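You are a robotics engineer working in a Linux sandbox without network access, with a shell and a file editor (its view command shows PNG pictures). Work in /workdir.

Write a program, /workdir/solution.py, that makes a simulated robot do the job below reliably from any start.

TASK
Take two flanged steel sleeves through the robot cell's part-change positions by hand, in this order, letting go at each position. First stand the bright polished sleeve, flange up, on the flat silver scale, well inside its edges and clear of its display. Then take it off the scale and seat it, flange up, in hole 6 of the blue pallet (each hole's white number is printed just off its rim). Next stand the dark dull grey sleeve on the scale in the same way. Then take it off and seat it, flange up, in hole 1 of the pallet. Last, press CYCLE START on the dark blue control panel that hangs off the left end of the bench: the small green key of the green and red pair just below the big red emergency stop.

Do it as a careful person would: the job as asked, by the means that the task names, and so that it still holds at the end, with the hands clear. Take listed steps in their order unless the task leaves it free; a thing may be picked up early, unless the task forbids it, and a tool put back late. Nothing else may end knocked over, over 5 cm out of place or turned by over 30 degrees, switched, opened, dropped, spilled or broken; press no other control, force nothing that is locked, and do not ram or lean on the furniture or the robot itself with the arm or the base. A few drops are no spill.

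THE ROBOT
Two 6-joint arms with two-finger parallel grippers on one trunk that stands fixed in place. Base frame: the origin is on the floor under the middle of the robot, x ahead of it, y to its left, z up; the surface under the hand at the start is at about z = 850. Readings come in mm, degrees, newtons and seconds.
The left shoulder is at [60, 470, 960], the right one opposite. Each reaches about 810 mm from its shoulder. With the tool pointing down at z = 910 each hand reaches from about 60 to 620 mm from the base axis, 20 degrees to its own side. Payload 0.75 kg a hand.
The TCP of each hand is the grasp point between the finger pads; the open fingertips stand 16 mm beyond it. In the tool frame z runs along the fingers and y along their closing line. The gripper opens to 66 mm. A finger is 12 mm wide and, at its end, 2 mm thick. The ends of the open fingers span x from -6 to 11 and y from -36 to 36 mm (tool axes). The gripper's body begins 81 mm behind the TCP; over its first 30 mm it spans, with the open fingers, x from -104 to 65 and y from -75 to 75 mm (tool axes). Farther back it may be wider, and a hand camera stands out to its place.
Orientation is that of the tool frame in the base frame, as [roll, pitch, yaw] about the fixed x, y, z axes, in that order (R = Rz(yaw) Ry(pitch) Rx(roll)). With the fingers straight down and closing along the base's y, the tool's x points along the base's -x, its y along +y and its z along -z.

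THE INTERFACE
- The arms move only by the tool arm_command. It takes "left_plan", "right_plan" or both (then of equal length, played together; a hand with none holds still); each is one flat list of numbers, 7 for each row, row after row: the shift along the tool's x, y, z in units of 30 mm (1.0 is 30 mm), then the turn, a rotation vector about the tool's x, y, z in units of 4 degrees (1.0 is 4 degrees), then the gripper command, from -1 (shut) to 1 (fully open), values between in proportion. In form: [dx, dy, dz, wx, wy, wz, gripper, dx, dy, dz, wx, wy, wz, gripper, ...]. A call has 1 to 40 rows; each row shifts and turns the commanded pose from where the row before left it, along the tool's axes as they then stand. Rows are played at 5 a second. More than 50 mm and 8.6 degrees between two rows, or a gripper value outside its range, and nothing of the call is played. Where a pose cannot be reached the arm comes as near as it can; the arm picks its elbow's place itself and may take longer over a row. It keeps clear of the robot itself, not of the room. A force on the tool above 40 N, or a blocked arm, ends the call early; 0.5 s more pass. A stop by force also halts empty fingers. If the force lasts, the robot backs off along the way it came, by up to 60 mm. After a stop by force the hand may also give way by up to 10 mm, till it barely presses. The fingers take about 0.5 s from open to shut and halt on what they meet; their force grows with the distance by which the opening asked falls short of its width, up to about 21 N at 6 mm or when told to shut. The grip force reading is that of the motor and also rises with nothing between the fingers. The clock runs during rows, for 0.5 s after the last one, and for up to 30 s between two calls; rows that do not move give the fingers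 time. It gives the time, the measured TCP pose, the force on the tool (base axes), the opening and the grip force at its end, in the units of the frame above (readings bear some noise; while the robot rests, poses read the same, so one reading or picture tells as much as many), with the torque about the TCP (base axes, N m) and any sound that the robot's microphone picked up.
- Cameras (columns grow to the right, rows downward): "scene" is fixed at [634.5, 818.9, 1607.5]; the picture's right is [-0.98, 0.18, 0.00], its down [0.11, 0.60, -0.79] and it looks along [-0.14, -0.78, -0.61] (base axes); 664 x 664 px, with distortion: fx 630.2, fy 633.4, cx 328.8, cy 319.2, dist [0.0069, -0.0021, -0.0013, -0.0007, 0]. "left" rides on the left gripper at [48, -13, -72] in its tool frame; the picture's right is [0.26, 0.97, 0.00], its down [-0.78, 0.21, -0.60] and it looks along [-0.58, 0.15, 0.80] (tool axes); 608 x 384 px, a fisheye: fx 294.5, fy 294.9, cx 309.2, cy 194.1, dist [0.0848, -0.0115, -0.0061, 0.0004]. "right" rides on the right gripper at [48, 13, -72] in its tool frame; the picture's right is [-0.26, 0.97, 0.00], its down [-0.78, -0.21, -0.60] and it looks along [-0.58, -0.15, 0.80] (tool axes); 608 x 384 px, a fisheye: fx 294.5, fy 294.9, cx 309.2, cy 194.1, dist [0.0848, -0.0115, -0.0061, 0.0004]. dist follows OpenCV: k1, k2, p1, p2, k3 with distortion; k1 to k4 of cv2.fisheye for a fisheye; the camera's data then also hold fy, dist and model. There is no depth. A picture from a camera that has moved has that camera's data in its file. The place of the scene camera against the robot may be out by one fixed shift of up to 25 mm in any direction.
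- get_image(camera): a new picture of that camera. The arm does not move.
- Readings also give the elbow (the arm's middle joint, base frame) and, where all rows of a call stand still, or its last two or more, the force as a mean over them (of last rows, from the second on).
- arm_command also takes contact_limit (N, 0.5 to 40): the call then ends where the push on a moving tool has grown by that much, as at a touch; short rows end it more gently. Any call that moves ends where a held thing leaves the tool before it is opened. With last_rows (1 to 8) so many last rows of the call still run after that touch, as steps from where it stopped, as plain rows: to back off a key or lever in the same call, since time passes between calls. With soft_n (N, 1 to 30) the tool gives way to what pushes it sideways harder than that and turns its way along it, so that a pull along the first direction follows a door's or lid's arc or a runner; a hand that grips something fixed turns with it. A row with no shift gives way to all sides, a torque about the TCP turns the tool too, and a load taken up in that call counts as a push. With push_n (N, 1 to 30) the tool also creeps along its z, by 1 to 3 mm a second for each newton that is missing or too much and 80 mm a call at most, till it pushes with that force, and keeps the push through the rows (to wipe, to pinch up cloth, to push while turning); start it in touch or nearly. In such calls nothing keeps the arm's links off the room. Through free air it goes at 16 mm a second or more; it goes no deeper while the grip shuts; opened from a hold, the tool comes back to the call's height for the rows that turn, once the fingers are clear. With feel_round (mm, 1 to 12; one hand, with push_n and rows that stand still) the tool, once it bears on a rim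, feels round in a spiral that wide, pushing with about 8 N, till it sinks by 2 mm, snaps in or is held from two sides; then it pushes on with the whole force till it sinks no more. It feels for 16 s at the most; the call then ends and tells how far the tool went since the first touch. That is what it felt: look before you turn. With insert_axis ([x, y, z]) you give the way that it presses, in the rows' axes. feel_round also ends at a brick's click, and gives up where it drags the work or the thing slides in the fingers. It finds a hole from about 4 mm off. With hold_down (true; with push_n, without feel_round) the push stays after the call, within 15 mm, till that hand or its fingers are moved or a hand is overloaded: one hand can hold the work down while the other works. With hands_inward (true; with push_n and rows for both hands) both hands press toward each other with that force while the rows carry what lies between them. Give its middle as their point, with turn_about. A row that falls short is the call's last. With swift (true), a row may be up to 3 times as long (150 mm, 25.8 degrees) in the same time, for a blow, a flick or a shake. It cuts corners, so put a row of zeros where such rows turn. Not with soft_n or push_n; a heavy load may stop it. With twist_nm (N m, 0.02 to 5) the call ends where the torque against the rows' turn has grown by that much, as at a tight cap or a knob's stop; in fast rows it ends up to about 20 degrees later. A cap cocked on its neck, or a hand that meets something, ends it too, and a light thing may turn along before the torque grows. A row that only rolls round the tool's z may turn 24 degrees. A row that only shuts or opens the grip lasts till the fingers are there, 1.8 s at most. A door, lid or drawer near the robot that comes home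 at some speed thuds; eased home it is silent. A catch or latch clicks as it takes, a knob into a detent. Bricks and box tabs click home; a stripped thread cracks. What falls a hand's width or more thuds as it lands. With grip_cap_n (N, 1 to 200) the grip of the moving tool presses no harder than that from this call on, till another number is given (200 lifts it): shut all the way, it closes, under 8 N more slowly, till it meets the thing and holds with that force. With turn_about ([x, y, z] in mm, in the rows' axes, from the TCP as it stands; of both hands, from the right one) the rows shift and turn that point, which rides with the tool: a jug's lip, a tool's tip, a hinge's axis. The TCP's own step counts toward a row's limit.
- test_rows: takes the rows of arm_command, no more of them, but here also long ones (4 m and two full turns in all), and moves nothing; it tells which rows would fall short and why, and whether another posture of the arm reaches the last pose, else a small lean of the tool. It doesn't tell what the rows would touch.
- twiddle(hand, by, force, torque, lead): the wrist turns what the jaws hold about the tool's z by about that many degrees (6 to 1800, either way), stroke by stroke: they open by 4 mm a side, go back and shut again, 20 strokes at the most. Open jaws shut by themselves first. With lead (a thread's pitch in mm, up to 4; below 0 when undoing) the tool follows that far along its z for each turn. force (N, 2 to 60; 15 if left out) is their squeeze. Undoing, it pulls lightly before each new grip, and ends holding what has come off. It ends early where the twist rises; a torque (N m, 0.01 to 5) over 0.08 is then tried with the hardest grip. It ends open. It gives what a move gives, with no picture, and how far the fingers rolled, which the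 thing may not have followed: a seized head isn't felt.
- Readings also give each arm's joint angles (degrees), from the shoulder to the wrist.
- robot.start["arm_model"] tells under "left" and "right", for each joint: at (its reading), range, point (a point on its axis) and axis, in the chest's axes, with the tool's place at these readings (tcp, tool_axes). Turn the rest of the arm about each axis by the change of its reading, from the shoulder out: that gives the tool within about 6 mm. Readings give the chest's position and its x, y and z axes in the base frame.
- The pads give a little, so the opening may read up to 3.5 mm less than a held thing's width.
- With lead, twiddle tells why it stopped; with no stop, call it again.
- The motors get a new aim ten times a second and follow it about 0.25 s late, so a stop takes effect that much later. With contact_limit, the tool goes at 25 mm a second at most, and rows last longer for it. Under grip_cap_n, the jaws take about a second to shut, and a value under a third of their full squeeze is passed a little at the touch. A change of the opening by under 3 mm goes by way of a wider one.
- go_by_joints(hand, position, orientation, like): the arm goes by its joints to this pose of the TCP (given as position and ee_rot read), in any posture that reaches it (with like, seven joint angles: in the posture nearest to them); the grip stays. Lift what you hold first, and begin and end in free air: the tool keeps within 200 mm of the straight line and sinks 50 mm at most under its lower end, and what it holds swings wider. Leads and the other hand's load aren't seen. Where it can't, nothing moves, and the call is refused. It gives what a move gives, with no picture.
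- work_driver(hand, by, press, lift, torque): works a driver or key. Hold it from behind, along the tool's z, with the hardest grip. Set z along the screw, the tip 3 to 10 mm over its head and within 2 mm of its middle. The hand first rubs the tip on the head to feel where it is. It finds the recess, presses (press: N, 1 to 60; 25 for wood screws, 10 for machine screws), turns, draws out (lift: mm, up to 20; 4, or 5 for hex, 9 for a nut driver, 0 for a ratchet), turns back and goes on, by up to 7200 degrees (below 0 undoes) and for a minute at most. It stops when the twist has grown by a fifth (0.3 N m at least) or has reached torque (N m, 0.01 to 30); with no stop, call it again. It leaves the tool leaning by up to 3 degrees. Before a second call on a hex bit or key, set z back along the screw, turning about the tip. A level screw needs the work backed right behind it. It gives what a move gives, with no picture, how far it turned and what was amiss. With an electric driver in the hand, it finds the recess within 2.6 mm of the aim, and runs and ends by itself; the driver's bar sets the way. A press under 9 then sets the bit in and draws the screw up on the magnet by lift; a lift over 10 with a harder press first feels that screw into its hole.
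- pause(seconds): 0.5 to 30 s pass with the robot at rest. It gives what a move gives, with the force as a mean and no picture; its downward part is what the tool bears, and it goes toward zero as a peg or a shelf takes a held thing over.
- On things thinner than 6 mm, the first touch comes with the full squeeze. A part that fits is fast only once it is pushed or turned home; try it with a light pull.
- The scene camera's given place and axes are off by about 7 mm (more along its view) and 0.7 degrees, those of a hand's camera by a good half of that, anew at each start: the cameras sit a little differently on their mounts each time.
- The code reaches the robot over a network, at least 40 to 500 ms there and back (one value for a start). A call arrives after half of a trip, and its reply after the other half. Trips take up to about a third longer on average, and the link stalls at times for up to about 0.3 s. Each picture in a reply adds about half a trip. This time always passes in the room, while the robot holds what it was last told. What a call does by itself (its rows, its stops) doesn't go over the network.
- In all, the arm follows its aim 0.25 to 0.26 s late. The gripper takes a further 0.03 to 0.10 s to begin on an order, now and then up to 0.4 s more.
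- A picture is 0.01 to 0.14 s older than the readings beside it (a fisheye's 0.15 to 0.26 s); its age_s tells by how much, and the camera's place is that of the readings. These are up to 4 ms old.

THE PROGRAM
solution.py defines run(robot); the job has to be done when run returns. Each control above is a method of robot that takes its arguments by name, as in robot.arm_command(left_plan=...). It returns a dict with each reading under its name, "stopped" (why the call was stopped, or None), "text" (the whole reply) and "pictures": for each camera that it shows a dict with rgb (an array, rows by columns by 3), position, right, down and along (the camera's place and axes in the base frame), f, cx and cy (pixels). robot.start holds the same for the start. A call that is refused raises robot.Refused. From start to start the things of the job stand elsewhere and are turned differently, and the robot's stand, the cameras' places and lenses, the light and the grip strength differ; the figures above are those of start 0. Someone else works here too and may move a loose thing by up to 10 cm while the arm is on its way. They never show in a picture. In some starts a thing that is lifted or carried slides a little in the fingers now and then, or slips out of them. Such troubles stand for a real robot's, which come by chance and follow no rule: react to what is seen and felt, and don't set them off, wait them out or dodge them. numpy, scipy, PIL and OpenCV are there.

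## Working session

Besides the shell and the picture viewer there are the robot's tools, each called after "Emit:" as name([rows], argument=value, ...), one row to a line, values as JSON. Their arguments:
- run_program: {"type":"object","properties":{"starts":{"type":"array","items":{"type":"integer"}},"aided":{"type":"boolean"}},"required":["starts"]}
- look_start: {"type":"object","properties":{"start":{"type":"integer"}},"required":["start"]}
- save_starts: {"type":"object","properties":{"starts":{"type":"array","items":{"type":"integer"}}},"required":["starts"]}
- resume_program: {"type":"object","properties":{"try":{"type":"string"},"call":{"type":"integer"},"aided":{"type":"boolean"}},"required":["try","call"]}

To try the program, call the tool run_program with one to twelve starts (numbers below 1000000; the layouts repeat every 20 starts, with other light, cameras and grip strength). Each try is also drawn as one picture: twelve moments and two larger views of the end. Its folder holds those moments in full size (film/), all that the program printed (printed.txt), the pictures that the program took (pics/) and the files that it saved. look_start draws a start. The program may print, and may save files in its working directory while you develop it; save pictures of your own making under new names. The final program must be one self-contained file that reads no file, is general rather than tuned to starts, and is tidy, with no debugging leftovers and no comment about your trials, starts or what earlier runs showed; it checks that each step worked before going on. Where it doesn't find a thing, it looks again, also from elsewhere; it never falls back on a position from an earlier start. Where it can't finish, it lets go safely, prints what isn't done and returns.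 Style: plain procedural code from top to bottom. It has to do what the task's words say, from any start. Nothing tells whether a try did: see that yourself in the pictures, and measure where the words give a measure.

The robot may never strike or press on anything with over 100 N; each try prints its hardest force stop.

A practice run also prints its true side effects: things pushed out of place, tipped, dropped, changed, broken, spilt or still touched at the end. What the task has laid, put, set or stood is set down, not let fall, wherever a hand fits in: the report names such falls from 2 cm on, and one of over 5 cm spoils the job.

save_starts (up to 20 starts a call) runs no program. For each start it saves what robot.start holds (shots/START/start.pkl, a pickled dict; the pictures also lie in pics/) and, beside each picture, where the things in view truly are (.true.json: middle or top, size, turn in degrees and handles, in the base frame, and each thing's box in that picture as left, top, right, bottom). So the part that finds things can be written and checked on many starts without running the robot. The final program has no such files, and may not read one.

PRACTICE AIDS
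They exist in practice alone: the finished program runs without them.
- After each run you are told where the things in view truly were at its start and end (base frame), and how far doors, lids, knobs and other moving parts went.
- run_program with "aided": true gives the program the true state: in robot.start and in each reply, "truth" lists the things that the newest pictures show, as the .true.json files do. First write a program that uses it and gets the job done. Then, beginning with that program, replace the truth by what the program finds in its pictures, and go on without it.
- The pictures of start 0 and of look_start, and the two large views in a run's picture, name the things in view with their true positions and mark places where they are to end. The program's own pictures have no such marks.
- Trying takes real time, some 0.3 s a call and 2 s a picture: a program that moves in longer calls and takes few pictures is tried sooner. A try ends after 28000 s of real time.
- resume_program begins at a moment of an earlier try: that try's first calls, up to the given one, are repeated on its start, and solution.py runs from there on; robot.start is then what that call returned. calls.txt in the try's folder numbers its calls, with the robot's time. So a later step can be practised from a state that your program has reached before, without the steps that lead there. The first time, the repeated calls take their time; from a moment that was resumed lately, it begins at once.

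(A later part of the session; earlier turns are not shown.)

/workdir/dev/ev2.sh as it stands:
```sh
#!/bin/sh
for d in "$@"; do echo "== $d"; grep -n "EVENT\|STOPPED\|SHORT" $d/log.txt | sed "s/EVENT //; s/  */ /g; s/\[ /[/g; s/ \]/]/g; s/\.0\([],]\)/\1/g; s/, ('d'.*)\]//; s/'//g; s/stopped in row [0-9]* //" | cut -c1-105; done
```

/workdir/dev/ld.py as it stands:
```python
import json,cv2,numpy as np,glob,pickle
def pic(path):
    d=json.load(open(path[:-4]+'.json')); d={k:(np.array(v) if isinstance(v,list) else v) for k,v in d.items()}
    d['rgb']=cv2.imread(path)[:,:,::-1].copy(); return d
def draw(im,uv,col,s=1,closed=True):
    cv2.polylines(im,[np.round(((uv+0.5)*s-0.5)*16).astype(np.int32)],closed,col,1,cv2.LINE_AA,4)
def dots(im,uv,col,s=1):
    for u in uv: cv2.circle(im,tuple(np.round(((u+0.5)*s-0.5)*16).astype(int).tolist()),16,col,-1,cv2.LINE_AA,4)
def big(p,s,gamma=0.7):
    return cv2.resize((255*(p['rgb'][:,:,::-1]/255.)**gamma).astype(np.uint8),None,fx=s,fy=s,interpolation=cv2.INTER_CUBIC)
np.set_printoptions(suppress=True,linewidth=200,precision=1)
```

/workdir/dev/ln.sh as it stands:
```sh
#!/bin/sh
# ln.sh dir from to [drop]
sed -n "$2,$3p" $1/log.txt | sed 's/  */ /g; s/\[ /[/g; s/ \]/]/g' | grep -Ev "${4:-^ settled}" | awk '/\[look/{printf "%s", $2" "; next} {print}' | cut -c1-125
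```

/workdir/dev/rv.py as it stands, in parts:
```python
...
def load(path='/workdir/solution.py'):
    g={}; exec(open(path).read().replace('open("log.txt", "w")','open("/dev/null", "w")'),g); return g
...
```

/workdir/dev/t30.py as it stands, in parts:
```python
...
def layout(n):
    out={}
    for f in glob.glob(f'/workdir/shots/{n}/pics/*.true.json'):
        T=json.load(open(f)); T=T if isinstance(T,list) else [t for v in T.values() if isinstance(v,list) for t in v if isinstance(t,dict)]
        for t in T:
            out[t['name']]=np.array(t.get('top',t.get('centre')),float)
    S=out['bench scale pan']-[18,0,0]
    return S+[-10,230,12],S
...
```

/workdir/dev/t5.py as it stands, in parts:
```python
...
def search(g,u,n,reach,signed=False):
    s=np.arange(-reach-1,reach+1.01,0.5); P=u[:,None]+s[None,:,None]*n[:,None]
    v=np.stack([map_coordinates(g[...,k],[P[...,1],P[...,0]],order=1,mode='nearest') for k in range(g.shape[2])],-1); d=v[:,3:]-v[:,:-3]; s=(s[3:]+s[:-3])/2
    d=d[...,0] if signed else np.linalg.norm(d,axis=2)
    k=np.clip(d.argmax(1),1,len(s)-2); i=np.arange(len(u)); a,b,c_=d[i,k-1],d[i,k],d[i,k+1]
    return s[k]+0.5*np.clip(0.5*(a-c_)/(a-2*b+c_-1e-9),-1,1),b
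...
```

Emit:
run_program(starts=[208,213,221,230], aided=true)

```text
start 208: the program ran to its end; ended at 1659 s after 805 calls; force stops 0; side effects: none; picture: runs/034_start208/film.png
truly, at the start (base frame, mm): polished sleeve middle [428.0, 177.0, 881.0], turned 76.0 degrees; bench scale pan top [418.0, -254.0, 868.0], turned -90.0 degrees; pallet nest 6 top [350.0, -102.0, 858.0], turned -90.0 degrees; dull sleeve middle [618.0, -24.0, 881.0], turned 148.0 degrees; pallet nest 1 top [430.0, 54.0, 858.0], turned -90.0 degrees; cycle start key middle [830.0, 374.0, 1118.0], slid to -0.0 (shut 0.0, open 2.0); bench scale tare button middle [314.0, -309.0, 869.0], slid to -0.0 (shut 0.0, open 2.0); path clear button middle [590.0, -488.0, 916.0], slid to -0.0 (shut 0.0, open 4.0); bench scale middle [400.0, -254.0, 859.0], turned -90.0 degrees; path selector middle [605.0, -435.0, 919.0], turned to 40.0 degrees (shut 0.0, open 120.0); fixture key middle [537.0, -240.0, 941.0], turned -90.0 degrees; touch pad five middle [585.0, -340.0, 911.0], slid to -0.0 (shut 0.0, open 5.0); plain spare fixture key middle [521.0, -240.0, 909.0], turned to 0.0 degrees (shut 0.0, open 80.0)
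truly, at the end (base frame, mm): polished sleeve middle [447.0, -264.0, 892.0], turned 129.0 degrees; bench scale pan top [418.0, -254.0, 868.0], turned -90.0 degrees; pallet nest 6 top [350.0, -102.0, 858.0], turned -90.0 degrees; dull sleeve middle [618.0, -24.0, 881.0], turned 148.0 degrees; pallet nest 1 top [430.0, 54.0, 858.0], turned -90.0 degrees; cycle start key middle [830.0, 374.0, 1118.0], slid to -0.0 (shut 0.0, open 2.0); bench scale tare button middle [314.0, -309.0, 869.0], slid to -0.0 (shut 0.0, open 2.0); path clear button middle [590.0, -488.0, 916.0], slid to -0.0 (shut 0.0, open 4.0); bench scale middle [400.0, -254.0, 859.0], turned -90.0 degrees; path selector middle [605.0, -435.0, 919.0], turned to 40.0 degrees (shut 0.0, open 120.0); fixture key middle [537.0, -240.0, 941.0], turned -90.0 degrees; touch pad five middle [585.0, -340.0, 911.0], slid to -0.0 (shut 0.0, open 5.0); fixture key switch middle [551.0, -240.0, 941.0], turned to -0.0 degrees (shut 0.0, open 90.0); plain spare fixture key middle [521.0, -240.0, 909.0], turned to 0.0 degrees (shut 0.0, open 80.0); touch pad three middle [635.0, -240.0, 961.0], slid to -0.0 (shut 0.0, open 5.0); touch pad six middle [705.0, -360.0, 991.0], slid to -0.0 (shut 0.0, open 5.0)
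truly, parts that move: cycle start key slides from 0 (shut) to 2 (open) mm: -0 at the start, -0 to -0 on the way, -0 at the end; bench scale tare button slides from 0 (shut) to 2 (open) mm: -0 at the start, -0 to -0 on the way, -0 at the end; path clear button slides from 0 (shut) to 4 (open) mm: -0 at the start, -0 to -0 on the way, -0 at the end; path selector turns from 0 (shut) to 120 (open) degrees: 40 at the start, 40 to 40 on the way, 40 at the end; touch pad five slides from 0 (shut) to 5 (open) mm: -0 at the start, -0 to -0 on the way, -0 at the end; plain spare fixture key turns from 0 (shut) to 80 (open) degrees: 0 at the start, 0 to 0 on the way, 0 at the end; touch pad one slides from 0 (shut) to 5 (open) mm: -0 at the start, -0 to -0 on the way, -0 at the end; touch pad three slides from 0 (shut) to 5 (open) mm: -0 at the start, -0 to -0 on the way, -0 at the end
a sleeve was found neither standing nor lying where a hand can pick it up

start 213: the program ran to its end; ended at 2857 s after 1341 calls; force stops 0; side effects: raw is still touched; picture: runs/034_start213/film.png
truly, at the start (base frame, mm): polished sleeve middle [451.0, 168.0, 881.0], turned -34.0 degrees; bench scale pan top [368.0, -149.0, 868.0], turned -90.0 degrees; pallet nest 6 top [300.0, 3.0, 858.0], turned -90.0 degrees; dull sleeve middle [504.0, 81.0, 881.0], turned -107.0 degrees; pallet nest 1 top [380.0, 159.0, 858.0], turned -90.0 degrees; cycle start key middle [780.0, 374.0, 1118.0], slid to -0.0 (shut 0.0, open 2.0); path clear button middle [540.0, -488.0, 916.0], slid to -0.0 (shut 0.0, open 4.0); path selector middle [555.0, -435.0, 919.0], turned to 40.0 degrees (shut 0.0, open 120.0); fixture key middle [487.0, -240.0, 941.0], turned -90.0 degrees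; touch pad five middle [535.0, -340.0, 911.0], slid to -0.0 (shut 0.0, open 5.0); fixture key ring middle [471.0, -240.0, 930.0], turned to 0.0 degrees (shut 0.0, open 360.0); fixture key switch middle [501.0, -240.0, 941.0], turned to -0.0 degrees (shut 0.0, open 90.0); plain spare fixture key middle [471.0, -240.0, 909.0], turned to 0.0 degrees (shut 0.0, open 80.0); parts pallet middle [340.0, 81.0, 865.0], turned -90.0 degrees; bench scale tare button middle [264.0, -204.0, 869.0], slid to -0.0 (shut 0.0, open 2.0); touch pad six middle [655.0, -360.0, 991.0], slid to -0.0 (shut 0.0, open 5.0)
truly, at the end (base frame, mm): polished sleeve middle [370.0, -145.0, 899.0], turned 61.0 degrees; bench scale pan top [368.0, -149.0, 868.0], turned -90.0 degrees; pallet nest 6 top [299.0, 3.0, 858.0], turned -90.0 degrees; dull sleeve middle [147.0, 110.0, 856.0], turned 64.0 degrees; pallet nest 1 top [380.0, 159.0, 858.0], turned -90.0 degrees; cycle start key middle [780.0, 374.0, 1118.0], slid to -0.0 (shut 0.0, open 2.0); path clear button middle [540.0, -488.0, 916.0], slid to -0.0 (shut 0.0, open 4.0); path selector middle [555.0, -435.0, 919.0], turned to 40.0 degrees (shut 0.0, open 120.0); fixture key middle [487.0, -240.0, 941.0], turned -90.0 degrees; touch pad five middle [535.0, -340.0, 911.0], slid to -0.0 (shut 0.0, open 5.0); fixture key switch middle [501.0, -240.0, 941.0], turned to -0.0 degrees (shut 0.0, open 90.0); plain spare fixture key middle [471.0, -240.0, 909.0], turned to 0.0 degrees (shut 0.0, open 80.0); bench scale tare button middle [264.0, -204.0, 869.0], slid to -0.0 (shut 0.0, open 2.0); touch pad six middle [655.0, -360.0, 991.0], slid to -0.0 (shut 0.0, open 5.0); touch pad three middle [585.0, -240.0, 961.0], slid to -0.0 (shut 0.0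, open 5.0); bench scale middle [350.0, -149.0, 859.0], turned -90.0 degrees
truly, parts that move: cycle start key slides from 0 (shut) to 2 (open) mm: -0 at the start, -0 to -0 on the way, -0 at the end; path clear button slides from 0 (shut) to 4 (open) mm: -0 at the start, -0 to -0 on the way, -0 at the end; path selector turns from 0 (shut) to 120 (open) degrees: 40 at the start, 40 to 40 on the way, 40 at the end; touch pad five slides from 0 (shut) to 5 (open) mm: -0 at the start, -0 to -0 on the way, -0 at the end; fixture key ring turns from 0 (shut) to 360 (open) degrees: 0 at the start, 0 to 0 on the way, 0 at the end; fixture key switch turns from 0 (shut) to 90 (open) degrees: -0 at the start, -0 to -0 on the way, -0 at the end; plain spare fixture key turns from 0 (shut) to 80 (open) degrees: 0 at the start, 0 to 0 on the way, 0 at the end; bench scale tare button slides from 0 (shut) to 2 (open) mm: -0 at the start, -0 to -0 on the way, -0 at the end
a sleeve was found neither standing nor lying where a hand can pick it up

start 221: the program crashed; ended at 2797 s after 1406 calls; force stops 8, the hardest at 40 N; side effects: raw is still touched; picture: runs/034_start221/film.png
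truly, at the start (base frame, mm): polished sleeve middle [450.0, 53.0, 881.0], turned 16.0 degrees; bench scale pan top [368.0, -176.0, 868.0], turned -90.0 degrees; pallet nest 6 top [300.0, -24.0, 858.0], turned -90.0 degrees; dull sleeve middle [626.0, 37.0, 881.0], turned -142.0 degrees; pallet nest 1 top [380.0, 132.0, 858.0], turned -90.0 degrees; cycle start key middle [780.0, 424.0, 1118.0], slid to -0.0 (shut 0.0, open 2.0); path clear button middle [540.0, -438.0, 916.0], slid to -0.0 (shut 0.0, open 4.0); path selector middle [555.0, -385.0, 919.0], turned to 40.0 degrees (shut 0.0, open 120.0); bench scale tare button middle [264.0, -231.0, 869.0], slid to -0.0 (shut 0.0, open 2.0); touch pad five middle [535.0, -290.0, 911.0], slid to -0.0 (shut 0.0, open 5.0); fixture key middle [487.0, -190.0, 941.0], turned -90.0 degrees; fixture key ring middle [471.0, -190.0, 930.0], turned to 0.0 degrees (shut 0.0, open 360.0); parts pallet middle [340.0, 54.0, 865.0], turned -90.0 degrees; fixture key switch middle [501.0, -190.0, 941.0], turned to -0.0 degrees (shut 0.0, open 90.0); plain spare fixture key middle [471.0, -190.0, 909.0], turned to 0.0 degrees (shut 0.0, open 80.0); bench scale middle [350.0, -176.0, 859.0], turned -90.0 degrees
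truly, at the end (base frame, mm): polished sleeve middle [385.0, -173.0, 899.0], turned -153.0 degrees; bench scale pan top [368.0, -176.0, 868.0], turned -90.0 degrees; pallet nest 6 top [300.0, -24.0, 858.0], turned -90.0 degrees; dull sleeve middle [518.0, 4.0, 873.0], turned 82.0 degrees; pallet nest 1 top [380.0, 132.0, 858.0], turned -90.0 degrees; touch pad one middle [545.0, -90.0, 921.0], slid to -0.0 (shut 0.0, open 5.0); parts pallet middle [340.0, 54.0, 865.0], turned -90.0 degrees; plain spare fixture key middle [471.0, -190.0, 909.0], turned to 0.0 degrees (shut 0.0, open 80.0); fixture key switch middle [501.0, -190.0, 941.0], turned to -0.0 degrees (shut 0.0, open 90.0); fixture key middle [487.0, -190.0, 941.0], turned -90.0 degrees; touch pad three middle [585.0, -190.0, 961.0], slid to -0.0 (shut 0.0, open 5.0); bench scale middle [350.0, -176.0, 859.0], turned -90.0 degrees; sponge middle [690.0, 150.0, 866.0]; touch pad two middle [685.0, -100.0, 1021.0], slid to -0.0 (shut 0.0, open 5.0); left bench drawer middle [413.0, -183.0, 703.0], slid to 0.0 (shut 0.0, open 400.0); touch pad five middle [535.0, -290.0, 911.0], slid to -0.0 (shut 0.0, open 5.0)
truly, parts that move: cycle start key slides from 0 (shut) to 2 (open) mm: -0 at the start, -0 to -0 on the way, -0 at the end; path clear button slides from 0 (shut) to 4 (open) mm: -0 at the start, -0 to -0 on the way, -0 at the end; path selector turns from 0 (shut) to 120 (open) degrees: 40 at the start, 40 to 40 on the way, 40 at the end; bench scale tare button slides from 0 (shut) to 2 (open) mm: -0 at the start, -0 to -0 on the way, -0 at the end; touch pad five slides from 0 (shut) to 5 (open) mm: -0 at the start, -0 to -0 on the way, -0 at the end; fixture key ring turns from 0 (shut) to 360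 (open) degrees: 0 at the start, 0 to 0 on the way, 0 at the end; fixture key switch turns from 0 (shut) to 90 (open) degrees: -0 at the start, -0 to -0 on the way, -0 at the end; plain spare fixture key turns from 0 (shut) to 80 (open) degrees: 0 at the start, 0 to 0 on the way, 0 at the end
Traceback (most recent call last):
  File "solution.py", line 1752, in run
    survey(cell)
    ~~~~~~^^^^^^
  File "solution.py", line 1563, in survey
    rescue(cell, name, *found)
    ~~~~~~^^^^^^^^^^^^^^^^^^^^
  File "solution.py", line 1523, in rescue
    spot = nearest_spot(cell, arm, name, place)
  File "solution.py", line 1299, in nearest_spot
    return min(spots_at(cell, name, place), key=lambda spot: np.linalg.norm(spot[0] - arm["shoulder"]) + 8 * spot[1])[0]
           ~~~^^^^^^^^^^^^^^^^^^^^^^^^^^^^^^^^^^^^^^^^^^^^^^^^^^^^^^^^^^^^^^^^^^^^^^^^^^^^^^^^^^^^^^^^^^^^^^^^^^^^^^^
ValueError: min() iterable argument is empty

start 230: the program ran to its end; ended at 608 s after 312 calls; force stops 0; side effects: none; picture: runs/034_start230/film.png
truly, at the start (base frame, mm): polished sleeve middle [459.0, 156.0, 881.0], turned 42.0 degrees; bench scale pan top [356.0, -190.0, 868.0], turned -90.0 degrees; pallet nest 6 top [288.0, -38.0, 858.0], turned -90.0 degrees; dull sleeve middle [517.0, -32.0, 881.0], turned -154.0 degrees; pallet nest 1 top [368.0, 118.0, 858.0], turned -90.0 degrees; cycle start key middle [830.0, 374.0, 1118.0], slid to -0.0 (shut 0.0, open 2.0); bench scale tare button middle [252.0, -245.0, 869.0], slid to -0.0 (shut 0.0, open 2.0); path clear button middle [590.0, -488.0, 916.0], slid to -0.0 (shut 0.0, open 4.0); path selector middle [605.0, -435.0, 919.0], turned to 40.0 degrees (shut 0.0, open 120.0); fixture key middle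 [537.0, -240.0, 941.0], turned -90.0 degrees; touch pad five middle [585.0, -340.0, 911.0], slid to -0.0 (shut 0.0, open 5.0); fixture key switch middle [551.0, -240.0, 941.0], turned to -0.0 degrees (shut 0.0, open 90.0); plain spare fixture key middle [521.0, -240.0, 909.0], turned to 0.0 degrees (shut 0.0, open 80.0); bench scale middle [338.0, -190.0, 859.0], turned -90.0 degrees
truly, at the end (base frame, mm): polished sleeve middle [358.0, -189.0, 899.0], turned -61.0 degrees; bench scale pan top [356.0, -190.0, 868.0], turned -90.0 degrees; pallet nest 6 top [288.0, -38.0, 858.0], turned -90.0 degrees; dull sleeve middle [517.0, -32.0, 881.0], turned -154.0 degrees; pallet nest 1 top [368.0, 118.0, 858.0], turned -90.0 degrees; cycle start key middle [830.0, 374.0, 1118.0], slid to -0.0 (shut 0.0, open 2.0); bench scale tare button middle [252.0, -245.0, 869.0], slid to -0.0 (shut 0.0, open 2.0); path clear button middle [590.0, -488.0, 916.0], slid to -0.0 (shut 0.0, open 4.0); path selector middle [605.0, -435.0, 919.0], turned to 40.0 degrees (shut 0.0, open 120.0); fixture key middle [537.0, -240.0, 941.0], turned -90.0 degrees; touch pad five middle [585.0, -340.0, 911.0], slid to -0.0 (shut 0.0, open 5.0); fixture key switch middle [551.0, -240.0, 941.0], turned to -0.0 degrees (shut 0.0, open 90.0); plain spare fixture key middle [521.0, -240.0, 909.0], turned to 0.0 degrees (shut 0.0, open 80.0); bench scale middle [338.0, -190.0, 859.0], turned -90.0 degrees; touch pad six middle [705.0, -360.0, 991.0], slid to -0.0 (shut 0.0, open 5.0); touch pad three middle [635.0, -240.0, 961.0], slid to -0.0 (shut 0.0, open 5.0)
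truly, parts that move: cycle start key slides from 0 (shut) to 2 (open) mm: -0 at the start, -0 to -0 on the way, -0 at the end; bench scale tare button slides from 0 (shut) to 2 (open) mm: -0 at the start, -0 to -0 on the way, -0 at the end; path clear button slides from 0 (shut) to 4 (open) mm: -0 at the start, -0 to -0 on the way, -0 at the end; path selector turns from 0 (shut) to 120 (open) degrees: 40 at the start, 40 to 40 on the way, 40 at the end; touch pad five slides from 0 (shut) to 5 (open) mm: -0 at the start, -0 to -0 on the way, -0 at the end; fixture key switch turns from 0 (shut) to 90 (open) degrees: -0 at the start, -0 to -0 on the way, -0 at the end; plain spare fixture key turns from 0 (shut) to 80 (open) degrees: 0 at the start, 0 to 0 on the way, 0 at the end; touch pad one slides from 0 (shut) to 5 (open) mm: -0 at the start, -0 to -0 on the way, -0 at the end
```

```bash
cd /workdir && sed -i "s/ s\/, ('d'.\*)\\\\]\/\/;//" dev/ev2.sh; cat dev/ev2.sh | tail -1; sh dev/ev2.sh runs/034_start208 runs/034_start230 | head -60
```

```text
for d in "$@"; do echo "== $d"; grep -n "EVENT\|STOPPED\|SHORT" $d/log.txt | sed "s/EVENT //; s/  */ /g; s/\[ /[/g; s/ \]/]/g; s/\.0\([],]\)/\1/g; s/'//g; s/stopped in row [0-9]* //" | cut -c1-105; done
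== runs/034_start208
38:truth dropped [(p, [359, -35, 896], 60), (d, [618, -24, 881], 0)]
63:fallen [right, 44, 18] 32.36 [376. -62.2 907.7] -54.39 60.67
101: true [(p, [434, -249, 899], 1), (d, [618, -24, 881], 0)] tool tilt 43.21 open 55.30
102:placed True
119:truth after [(p, [434, -250, 899], 0), (d, [618, -24, 881], 0)]
138:truth dropped [(p, [447, -264, 892], 76), (d, [618, -24, 881], 0)]
161:fallen [left, 28, 0] inf [435.8 -241.4 903.3] 35.56 76.39
166:fallen [right, 116, 342] 92.61 [436.4 -240.8 903.3] 36.00 74.42
194:fallen [left, 28, 0] inf [435.3 -241.5 903.1] 35.55 76.65
199:fallen [right, 116, 342] 119.76 [437.1 -240.4 903.8] 36.11 72.52
227:fallen [left, 28, 0] inf [435.3 -241.4 902.9] 35.40 76.49
232:fallen [left, 28, 0] inf [435.5 -241.7 903.] 35.47 76.44
261:fallen [left, 28, 0] inf [435.4 -241.6 903.2] 35.57 76.57
290:fallen [left, 28, 0] inf [435.6 -241.5 903.3] 35.23 76.39
317:fallen [left, 28, 0] inf [435.1 -241.4 903.1] 35.62 76.36
350:fallen [left, 28, 0] inf [435. -241.6 903.7] 35.56 76.57
405:fallen [left, 28, 0] inf [435.3 -241.8 903.8] 35.62 76.35
434:fallen [right, 124, 336] 164.38 [435.5 -241.7 903.6] 35.27 76.26
440:truth failed [(p, [447, -264, 892], 76), (d, [618, -24, 881], 0)]
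== runs/034_start230
39:truth dropped [(p, [348, 69, 911], 0), (d, [517, -32, 881], 0)]
55:truth after [(p, [348, 69, 911], 0), (d, [517, -32, 881], 0)]
72:truth dropped [(p, [328, 64, 911], 0), (d, [517, -32, 881], 0)]
89:truth after [(p, [328, 64, 911], 0), (d, [517, -32, 881], 0)]
108:truth dropped [(p, [327, 25, 911], 0), (d, [517, -32, 881], 0)]
125:truth after [(p, [327, 25, 911], 0), (d, [517, -32, 881], 0)]
144:truth dropped [(p, [324, -144, 892], 76), (d, [517, -32, 881], 0)]
172:fallen [right, 44, 348] 47.44 [326. -110.9 899.9] 78.67 76.67
207: true [(p, [359, -190, 900], 2), (d, [517, -32, 881], 0)] tool tilt 45.59 open 55.90
208:placed True
226:truth after [(p, [358, -189, 899], 0), (d, [517, -32, 881], 0)]
```

```bash
cd /workdir && sh dev/ev2.sh runs/034_start213 | head -50; sh dev/ev2.sh runs/034_start221 | head -60
```

```text
== runs/034_start213
38:truth dropped [(p, [309, -9, 896], 60), (d, [504, 81, 881], 0)]
66:fallen [right, 36, 42] 16.52 [326.7 -34.4 909.6] -55.62 60.79
106: true [(p, [385, -146, 899], 1), (d, [504, 81, 881], 0)] tool tilt 38.31 open 56.60
107:placed True
124:truth after [(p, [386, -146, 899], 0), (d, [504, 81, 881], 0)]
142:truth dropped [(p, [394, -166, 892], 76), (d, [504, 81, 881], 0)]
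168:fallen [right, 124, 348] 72.31 [390.3 -146.6 903.5] 25.82 75.99
189:laying 95.78 270
206: true [(p, [372, -174, 891], 76), (d, [504, 81, 881], 0)] tool tilt 51.24 open 55.40
207:placed True
208:SHORT None [right hand out of reach, approached as far as the arm can: row 3 (row 3: joint 5 at its e
209:STOPPED refused: it found no way there; nothing moved [316.4 -113.1 1058.] [-5. -11.5 -8.2]
239:fallen [left, 36, 348] 5.55 [370.3 222.2 931.8] -0.45 52.79
242:SHORT None [left hand out of reach, approached as far as the arm can: row 5 (row 5: joint 5 at its en
243:STOPPED refused: it found no way there; nothing moved [353.5 255.3 1143.2] [22.9 -13.5 14.4]
269:fallen [left, 36, 336] 37.57 [375.9 222.6 924.8] -0.51 55.13
272:SHORT None [left hand out of reach, approached as far as the arm can: row 5 (row 5: joint 5 at its en
305:fallen [right, 36, 0] 33.50 [340.3 -160.5 903.5] -87.00 76.96
341: true [(p, [370, -145, 899], 1), (d, [504, 81, 881], 0)] tool tilt 38.08 open 55.80
342:placed True
359:truth after [(p, [370, -145, 899], 0), (d, [504, 81, 881], 0)]
381:truth dropped [(p, [370, -145, 899], 0), (d, [148, 110, 856], 77)]
417:fallen [left, 28, 0] inf [141.7 147.6 870.7] -13.78 75.60
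451:fallen [left, 76, 0] 56.25 [382.2 128. 916.4] -0.40 54.70
491:fallen [left, 28, 0] inf [141.8 147.9 870.6] -13.54 75.33
533:fallen [left, 28, 0] inf [141.4 148.6 871.4] -13.75 75.72
614:fallen [left, 28, 0] inf [141.5 148.4 871.] -13.23 75.48
656:fallen [left, 28, 0] inf [141.3 148.2 871.3] -13.34 75.58
700:fallen [left, 28, 0] inf [141.5 148.3 871.5] -13.39 75.44
740:fallen [left, 28, 0] inf [141.5 148.8 871.5] -13.35 75.32
784:fallen [left, 28, 0] inf [140.9 148.8 871.6] -13.46 75.47
789:truth failed [(p, [370, -145, 899], 0), (d, [147, 110, 856], 77)]
== runs/034_start221
38:truth dropped [(p, [322, 49, 904], 76), (d, [626, 37, 881], 0)]
66:fallen [right, 36, 0] 12.09 [324.1 14.1 910.7] -87.70 72.73
103: true [(p, [386, -174, 899], 0), (d, [626, 37, 881], 0)] tool tilt 37.63 open 57.30
104:placed True
121:truth after [(p, [386, -174, 899], 0), (d, [626, 37, 881], 0)]
139:truth dropped [(p, [362, -144, 892], 76), (d, [626, 37, 881], 0)]
165:fallen [right, 116, 0] 63.36 [349.4 -120.8 900.7] 31.32 76.16
186:laying 83.13 270
204: true [(p, [370, -195, 892], 76), (d, [626, 37, 881], 0)] tool tilt 40.44 open 54.70
205:placed True
206:SHORT None [right hand out of reach, approached as far as the arm can: row 3 (row 3: joint 5 at its e
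207:STOPPED refused: it found no way there; nothing moved [317.9 -142. 1067.1] [-12.9 -19.2 -8.5]
246:fallen [right, 36, 0] 7.82 [326. -185.6 892.9] -92.37 76.29
282: true [(p, [386, -173, 899], 1), (d, [626, 37, 881], 0)] tool tilt 38.34 open 55.60
283:placed True
300:truth after [(p, [385, -173, 899], 0), (d, [626, 37, 881], 0)]
316:STOPPED (left hand): the force on the tool passed its limit at 40 N (the readings [569.5 77.7 943.8] 
321:STOPPED (left hand): the force on the tool passed its limit at 40 N (the readings [568.7 79.1 934.6] 
328:STOPPED (left hand): the force on the tool passed its limit at 40 N (the readings [567. 80.3 936.] [4
329:truth dropped [(p, [385, -173, 899], 0), (d, [625, 41, 881], 0)]
346:truth after [(p, [385, -173, 899], 0), (d, [625, 41, 881], 0)]
374:STOPPED (left hand): the force on the tool passed its limit at 40 N (the readings [567.4 82. 944.8] [
379:STOPPED (left hand): the force on the tool passed its limit at 40 N (the readings [560.5 84. 927.5] [
389:STOPPED (left hand): the force on the tool passed its limit at 40 N (the readings [560.2 85. 946.2] [
390:truth dropped [(p, [385, -173, 899], 0), (d, [589, 70, 874], 76)]
420:fallen [left, 36, 12] 21.70 [504.4 128.6 880.7] 139.44 75.88
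444:SHORT None [left hand out of reach, approached as far as the arm can: row 8 (row 8: joint 6 at its en
445:STOPPED refused: it found no way there; nothing moved [479.4 129.9 967.5] [22.6 -14.8 -7.2]
480: true [(p, [385, -173, 899], 0), (d, [565, 68, 873], 76)] tool tilt 43.39 open 56.70
481:placed False
507:fallen [left, 40, 24] 71.58 [479.8 126.9 880.3] 140.23 76.32
531:SHORT None [left hand out of reach, approached as far as the arm can: row 7 (row 7: joint 6 at its en
532:STOPPED refused: it found no way there; nothing moved [462.2 127.6 961.2] [21.8 -14.7 -8.]
565: true [(p, [385, -173, 899], 0), (d, [550, 68, 873], 76)] tool tilt 42.51 open 55.70
566:placed False
592:fallen [left, 40, 24] 102.59 [464. 126.1 879.7] 140.31 76.22
615:SHORT None [left hand out of reach, approached as far as the arm can: row 7 (row 7: joint 6 at its en
616:STOPPED refused: it found no way there; nothing moved [445.9 128.6 958.1] [17.5 -11.3 -8.6]
648: true [(p, [385, -173, 899], 0), (d, [533, 67, 873], 76)] tool tilt 42.95 open 56.10
649:placed False
675:fallen [left, 40, 18] 118.93 [447.4 125.2 880.] 139.41 76.09
698:SHORT None [left hand out of reach, approached as far as the arm can: row 4 (row 4: joint 6 at its en
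699:STOPPED refused: it found no way there; nothing moved [443.3 125.6 933.5] [19.4 -15.5 -8.6]
726: true [(p, [385, -173, 899], 0), (d, [532, 64, 873], 76)] tool tilt 40.17 open 55.50
727:placed False
753:fallen [left, 44, 24] 178.11 [446.6 122.8 878.9] 139.59 76.62
777:SHORT None [left hand out of reach, approached as far as the arm can: row 5 (row 5: joint 6 at its en
778:STOPPED refused: it found no way there; nothing moved [440.4 123.9 945.9] [20.8 -14.2 -7.2]
784: true [(p, [385, -173, 899], 0), (d, [525, 64, 937], 79)] tool tilt 39.38 open 55.90
785:placed False
786:SHORT None [left hand out of reach, approached as far as the arm can: row 4 (row 4: joint 6 at its en
787:SHORT None [left hand out of reach, approached as far as the arm can: row 1 (row 1: joint 6 at its en
814:fallen [right, 44, 348] 54.29 [425.3 37. 880.] -173.41 74.41
825:STOPPED (right hand): the force on the tool passed its limit at 40 N (the reading [428.1 40.4 885.9] 
850:fallen [right, 44, 348] 86.03 [426. 39.6 878.5] -173.97 74.70
861:STOPPED (right hand): the force on the tool passed its limit at 40 N (the reading [428.4 40.4 886.2] 
886:fallen [right, 52, 348] 112.86 [425.9 40.3 878.5] -174.12 74.88
```

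```bash
cd /workdir && sh dev/ln.sh runs/034_start213 208 243 | cut -c1-110; echo; sh dev/ln.sh runs/034_start208 166 172 XXX;  sh dev/ln.sh runs/034_start208 199 205 XXX; sh dev/ln.sh runs/034_start221 208 222
```

```text
SHORT None ['right hand out of reach, approached as far as the arm can: row 3 (row 3: joint 5 at its end (1 is
STOPPED refused: it found no way there; nothing moved [316.4 -113.1 1058.] [-5. -11.5 -8.2]
pallet scene [308.2 86.3 885.1] [-0.4 -0.3 -0.4] sh 1.00 n 276
47 pallet right [305.5 124.6 884.9] [-0.1 -0. -0.3] sh 0.93 n 256
48 scale [315.6 -102.1 877.1] [0.9 -0.3 -0.3] sh 0.96 n 188 match 0.819 display 0.028
twist right [-0.1 -2.1 1.1] shift [-35.8 46.8 5.4]
49 pallet left [307.9 86.3 883.8] [-0.1 -0.1 -0.4] sh 1.00 n 239
twist left [-0.7 0.2 2.2] shift [-35.4 42. 6.8]
 flange [469.2 122.4 915.8] [-0.3 -1.8 -0.1] sh 0.88 n 237 rings 0.862 shine 0.068
50  flange [469.6 125.4 919.7] [0.1 1.7 -0.1] sh 0.72 n 236 rings 0.822 shine -0.399
51 52  flange [471. 125.3 917.3] [0.9 0.7 0.] sh 0.77 n 115 rings 0.565 shine -0.314
53 54  flange [470.1 124.2 918.3] [0.5 0.6 0.2] sh 0.78 n 234 rings 0.818 shine -0.459
55 56 shines -0.33
57  sleeve [417.6 19.5 890.8] [-7. 81.6 8.3] sh 0.27 n 282 match 0.460
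58  sleeve [368.6 8.9 915.9] [50.6 42.4 -88.9] sh 0.34 n 156 match 0.572
59  sleeve [390.8 201.3 913.] [-0.4 66.2 -1.2] sh 0.55 n 215 match 0.642
60  sleeve [370.3 222.2 931.8] [-0.9 52.8 -2.6] sh 0.50 n 167 match 0.582
EVENT fallen ['left', 36, 348] 5.55 [370.3 222.2 931.8] -0.45 52.79
61  sleeve [389.6 204.7 931.3] [-3.4 53.6 0.4] sh 0.18 n 322 match 0.313
SHORT None ['left hand out of reach, approached as far as the arm can: row 5 (row 5: joint 5 at its end (1 is 
STOPPED refused: it found no way there; nothing moved [353.5 255.3 1143.2] [22.9 -13.5 14.4]

EVENT fallen ['right', 116, 342] 92.61 [436.4 -240.8 903.3] 36.00 74.42
44  sleeve [439.8 -247.4 903.3] [-21.8 72.7 29.5] sh 0.71 n 176 match 1.021
 settled 2 [-0.1 0.6 -4.] lag [0.8 -1. 3.2]
45  sleeve [442.4 -248.4 903.1] [-19.5 71.8 26.3] sh 0.36 n 222 match 0.785
pallet scene [354.5 -20.9 885.8] [0.5 -1. -0.2] sh 1.00 n 276
EVENT fallen ['right', 116, 342] 119.76 [437.1 -240.4 903.8] 36.11 72.52
59  sleeve [440.3 -247.5 903.5] [-17.7 74. 35.4] sh 0.68 n 174 match 1.037
 settled 2 [-0.3 0.7 -2.6] lag [-2.1 -3.2 -1.1]
60  sleeve [442.1 -248.7 903.4] [-18.1 72. 28.1] sh 0.34 n 227 match 0.796
pallet scene [354.6 -20.8 886.] [0.5 -1. -0.2] sh 1.00 n 276
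pallet scene [225.4 158.9 851.9] [-1.3 -4.6 179.2] sh 0.19 n 306
47 pallet right [298.5 92.9 878.2] [0.2 0. 0.1] sh 1.00 n 235
48 scale [306.5 -135.3 867.9] [0.3 0. 0.2] sh 0.93 n 190 match 0.840 display 0.028
twist right [-0.2 -1.6 -0.4] shift [-41.7 40.2 -3.3]
49 pallet left [301.4 61. 882.3] [-0.3 -0.2 0.1] sh 1.00 n 223
twist left [0.1 -0.8 -5.2] shift [-42.2 38.8 1.2]
 flange [583.2 42.6 922.8] [-0.8 -1.7 0.] sh 0.84 n 234 rings 0.773 shine -0.359
50  flange [581.6 69.1 909.9] [-2.1 2.1 0.] sh 0.86 n 236 rings 0.783 shine -0.383
51 52  flange [583.9 70. 909.8] [-1.9 1. -0.4] sh 0.81 n 237 rings 0.751 shine -0.428
```

```bash
cd /workdir && cat dev/rv.py; python3 dev/rv.py runs/034_start208:44 runs/034_start208:45 runs/034_start213:59 runs/034_start213:60
```

```text
import sys,glob,pickle; sys.path.insert(0,'/workdir/dev')
from ld import *; from sheet import sheet
def load(path='/workdir/solution.py'):
    g={}; exec(open(path).read().replace('open("log.txt", "w")','open("/dev/null", "w")'),g); return g
def looks(d):
    L=pickle.load(open(d+'/looks.pkl','rb')); F=[f for f in sorted(glob.glob(d+'/pics/*.png')) if 'scene' not in f and '000_' not in f]
    assert len(L)==len(F),(len(L),len(F)); return list(zip(L,F))
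def view(g,d,n):
    l,f=looks(d)[n]; v=g['hand_view'](l['hand'],pic(f),l['mount'],l['opening'],l['twist'],l['shift']); v['file']=f; v['held']=l['held']; return v
if __name__=='__main__':
    sheet([looks(a.split(':')[0])[int(a.split(':')[1])][1] for a in sys.argv[1:]],'/workdir/dev/z.png',2)Traceback (most recent call last):
  File "/workdir/dev/rv.py", line 11, in <module>
    sheet([looks(a.split(':')[0])[int(a.split(':')[1])][1] for a in sys.argv[1:]],'/workdir/dev/z.png',2)
           ~~~~~^^^^^^^^^^^^^^^^^
  File "/workdir/dev/rv.py", line 7, in looks
    assert len(L)==len(F),(len(L),len(F)); return list(zip(L,F))
           ^^^^^^^^^^^^^^
AssertionError: (296, 295)
```

View /workdir/dev/z.png

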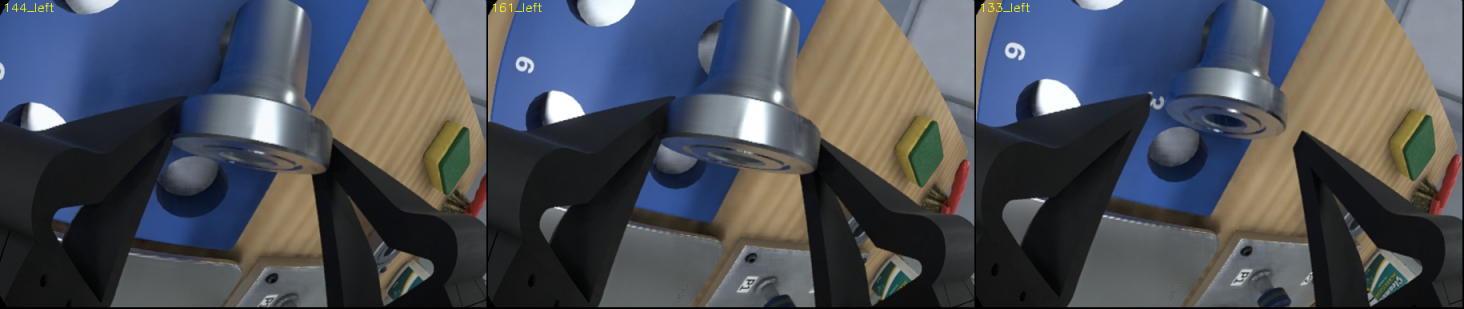

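```bash
cd /workdir && sed -i "s#sorted(glob.glob(d+'/pics/\*.png')) if 'scene' not in f and '000_' not in f#sorted(glob.glob(d+'/pics/*.png'),key=lambda f:int(f.split('/')[-1].split('_')[0])) if 'scene' not in f and '/000_' not in f#; s#'/workdir/dev/z.png',2)#'/workdir/dev/z.png',2,0.8)#" dev/rv.py; python3 dev/rv.py runs/034_start208:44 runs/034_start208:45 runs/034_start213:57 runs/034_start213:60
```

```text
(no output)
```

View /workdir/dev/z.png

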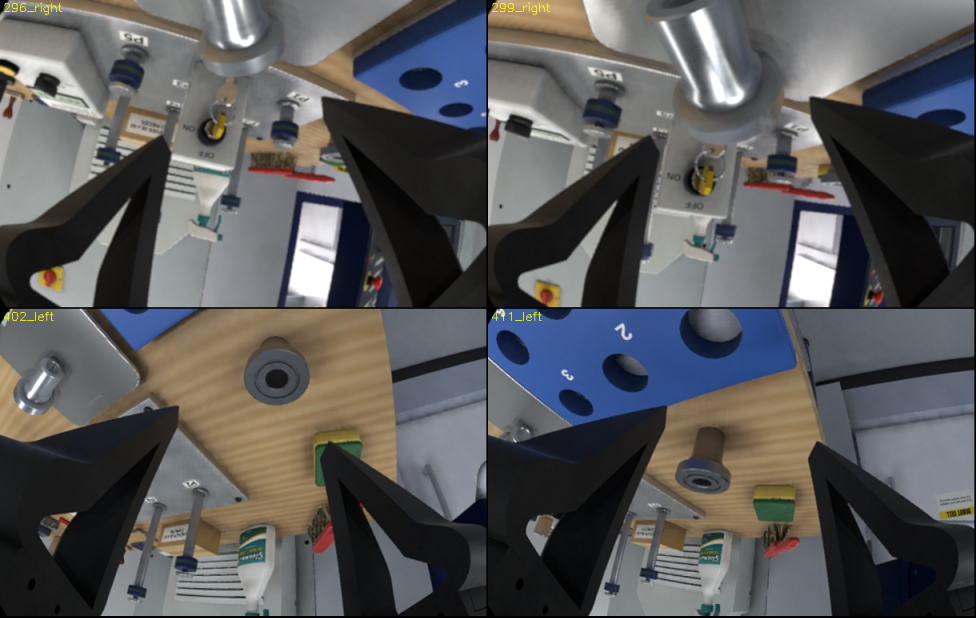

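```bash
cd /workdir && python3 - <<'E'
import glob,re
T=[];F=[];A=[]
for f in sorted(glob.glob('runs/02[3-9]*/log.txt')+glob.glob('runs/03*/log.txt')):
    L=[l for l in open(f).read().splitlines() if '[look' not in l]
    g=lambda l:tuple(map(float,re.search(r'sh ([\d.]+) n (\d+) match (-?[\d.]+)',l).groups())) if l.strip().startswith('sleeve') else None
    for i,l in enumerate(L):
        if l.startswith('EVENT fallen'):
            T.append((g(L[i-2]),g(L[i-1]),f[5:18]))
            j=i+1; seq=[]
            while j<len(L) and (g(L[j]) or 'settled' in L[j]) and 'inf' not in l:
                if g(L[j]): seq.append('%.2f/%.2f'%(g(L[j])[0],g(L[j])[2]))
                j+=1
            if seq: A.append(' '.join(seq))
T=[t for t in T if t[0] and t[1]]
print(len(T)); 
for t in sorted(T,key=lambda t:min(t[0][2],t[1][2]))[:14]: print(t)
print(' | '.join(A))
E
```

```text
67
((0.7, 305.0, 0.881), (0.71, 257.0, 0.446), '023_start119/')
((0.69, 325.0, 1.324), (0.63, 281.0, 0.477), '023_start116/')
((0.72, 325.0, 1.353), (0.62, 282.0, 0.499), '023_start113/')
((0.53, 280.0, 0.519), (0.47, 182.0, 0.542), '034_start213/')
((0.55, 217.0, 0.666), (0.49, 161.0, 0.523), '034_start213/')
((0.77, 308.0, 0.966), (0.71, 283.0, 0.554), '034_start221/')
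((0.55, 215.0, 0.642), (0.5, 167.0, 0.582), '034_start213/')
((0.72, 308.0, 0.923), (0.7, 284.0, 0.606), '034_start221/')
((0.52, 239.0, 0.623), (0.48, 186.0, 0.632), '032_start5014')
((0.75, 320.0, 0.974), (0.65, 263.0, 0.631), '023_start116/')
((0.76, 308.0, 1.018), (0.71, 284.0, 0.643), '034_start221/')
((0.78, 309.0, 0.947), (0.69, 284.0, 0.643), '034_start221/')
((0.62, 199.0, 0.66), (0.71, 283.0, 0.645), '034_start221/')
((0.51, 280.0, 0.779), (0.52, 259.0, 0.703), '023_start119/')
0.71/1.11 0.71/0.84 0.66/0.81 | 0.65/1.19 0.66/1.19 0.63/1.16 | 0.74/0.98 0.75/0.87 0.70/0.87 | 0.75/1.06 0.71/1.05 0.74/1.12 | 0.68/0.79 0.77/0.83 0.71/0.80 | 0.76/1.25 0.67/1.09 0.76/1.19 | 0.72/1.17 0.57/1.01 0.60/0.97 | 0.69/0.82 0.74/0.92 0.72/0.95 | 0.71/1.16 0.72/1.06 0.72/1.06 | 0.65/1.23 0.65/1.15 0.69/1.22 | 0.56/1.07 0.68/1.19 0.64/1.18 | 0.63/0.85 0.61/0.77 0.50/0.59 | 0.76/1.27 0.79/1.20 0.71/1.05 | 0.23/0.34 | 0.56/0.90 0.48/0.87 0.52/0.68 | 0.71/1.02 0.36/0.79 | 0.68/1.04 0.34/0.80 | 0.60/1.01 0.44/0.88 | 0.76/0.90 0.68/0.97 0.68/1.01 | 0.69/0.99 0.57/0.97 0.50/0.79 | 0.18/0.31 | 0.26/0.46 | 0.78/1.01 0.77/1.12 0.70/1.05 | 0.42/0.44 | 0.72/1.33 0.76/1.37 0.76/1.35 | 0.65/1.26 0.63/1.07 0.66/0.93 | 0.80/0.96 0.79/0.96 0.73/0.98 | 0.70/0.89 0.68/0.90 0.68/0.86 | 0.82/0.95 0.71/0.84 0.77/0.89 | 0.76/0.94 0.77/0.91 0.75/0.84 | 0.73/0.92 0.68/0.82 0.76/0.90 | 0.74/0.92 0.79/0.94 0.74/0.94 | 0.64/1.09 0.60/1.04 0.63/1.06 | 0.76/1.24 0.65/1.08 0.64/1.05 | 0.69/1.21 0.71/1.19 0.64/1.07 | 0.70/1.07 0.67/0.88 0.62/0.73
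```

```bash
cd /workdir && python3 - <<'E'
import glob,json
seen={}
for f in glob.glob('shots/14/pics/*.true.json'):
    T=json.load(open(f)); T=T if isinstance(T,list) else [t for v in T.values() if isinstance(v,list) for t in v if isinstance(t,dict)]
    for t in T:
        if any(w in t['name'] for w in ('pad','fixture','scale','path')): seen[t['name']]=(t.get('centre',t.get('top')),t.get('size'))
for k,v in seen.items(): print(k,v)
E
python3 - <<'E'
import sys; sys.path[:0]=['/workdir/dev','/workdir']
from t30 import layout
import glob,json
for n in range(20):
    for f in glob.glob(f'/workdir/shots/{n}/pics/*scene*.true.json'):
        T=json.load(open(f)); T=T if isinstance(T,list) else [t for v in T.values() if isinstance(v,list) for t in v if isinstance(t,dict)]
        print([int(t['centre'][0]-layout(n)[1][0]-110) for t in T if t['name']=='fixture key'],end='')
E
```

```text
bench scale pan ([368.0, -111.0, 868.0], [146.0, 140.0])
path clear button ([540.0, -438.0, 916.0], None)
path selector ([555.0, -385.0, 919.0], None)
touch pad five ([535.0, -290.0, 911.0], None)
fixture key ([487.0, -190.0, 941.0], [4.0, 21.0, 43.0])
fixture key ring ([471.0, -190.0, 930.0], None)
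fixture key switch ([501.0, -190.0, 941.0], None)
plain spare fixture key ([471.0, -190.0, 909.0], None)
bench scale tare button ([264.0, -166.0, 869.0], None)
touch pad six ([655.0, -310.0, 991.0], None)
[66][27][75][83][27][27][27][27][27][27][89][27][27][27][27][27][27][68][27][89]
```

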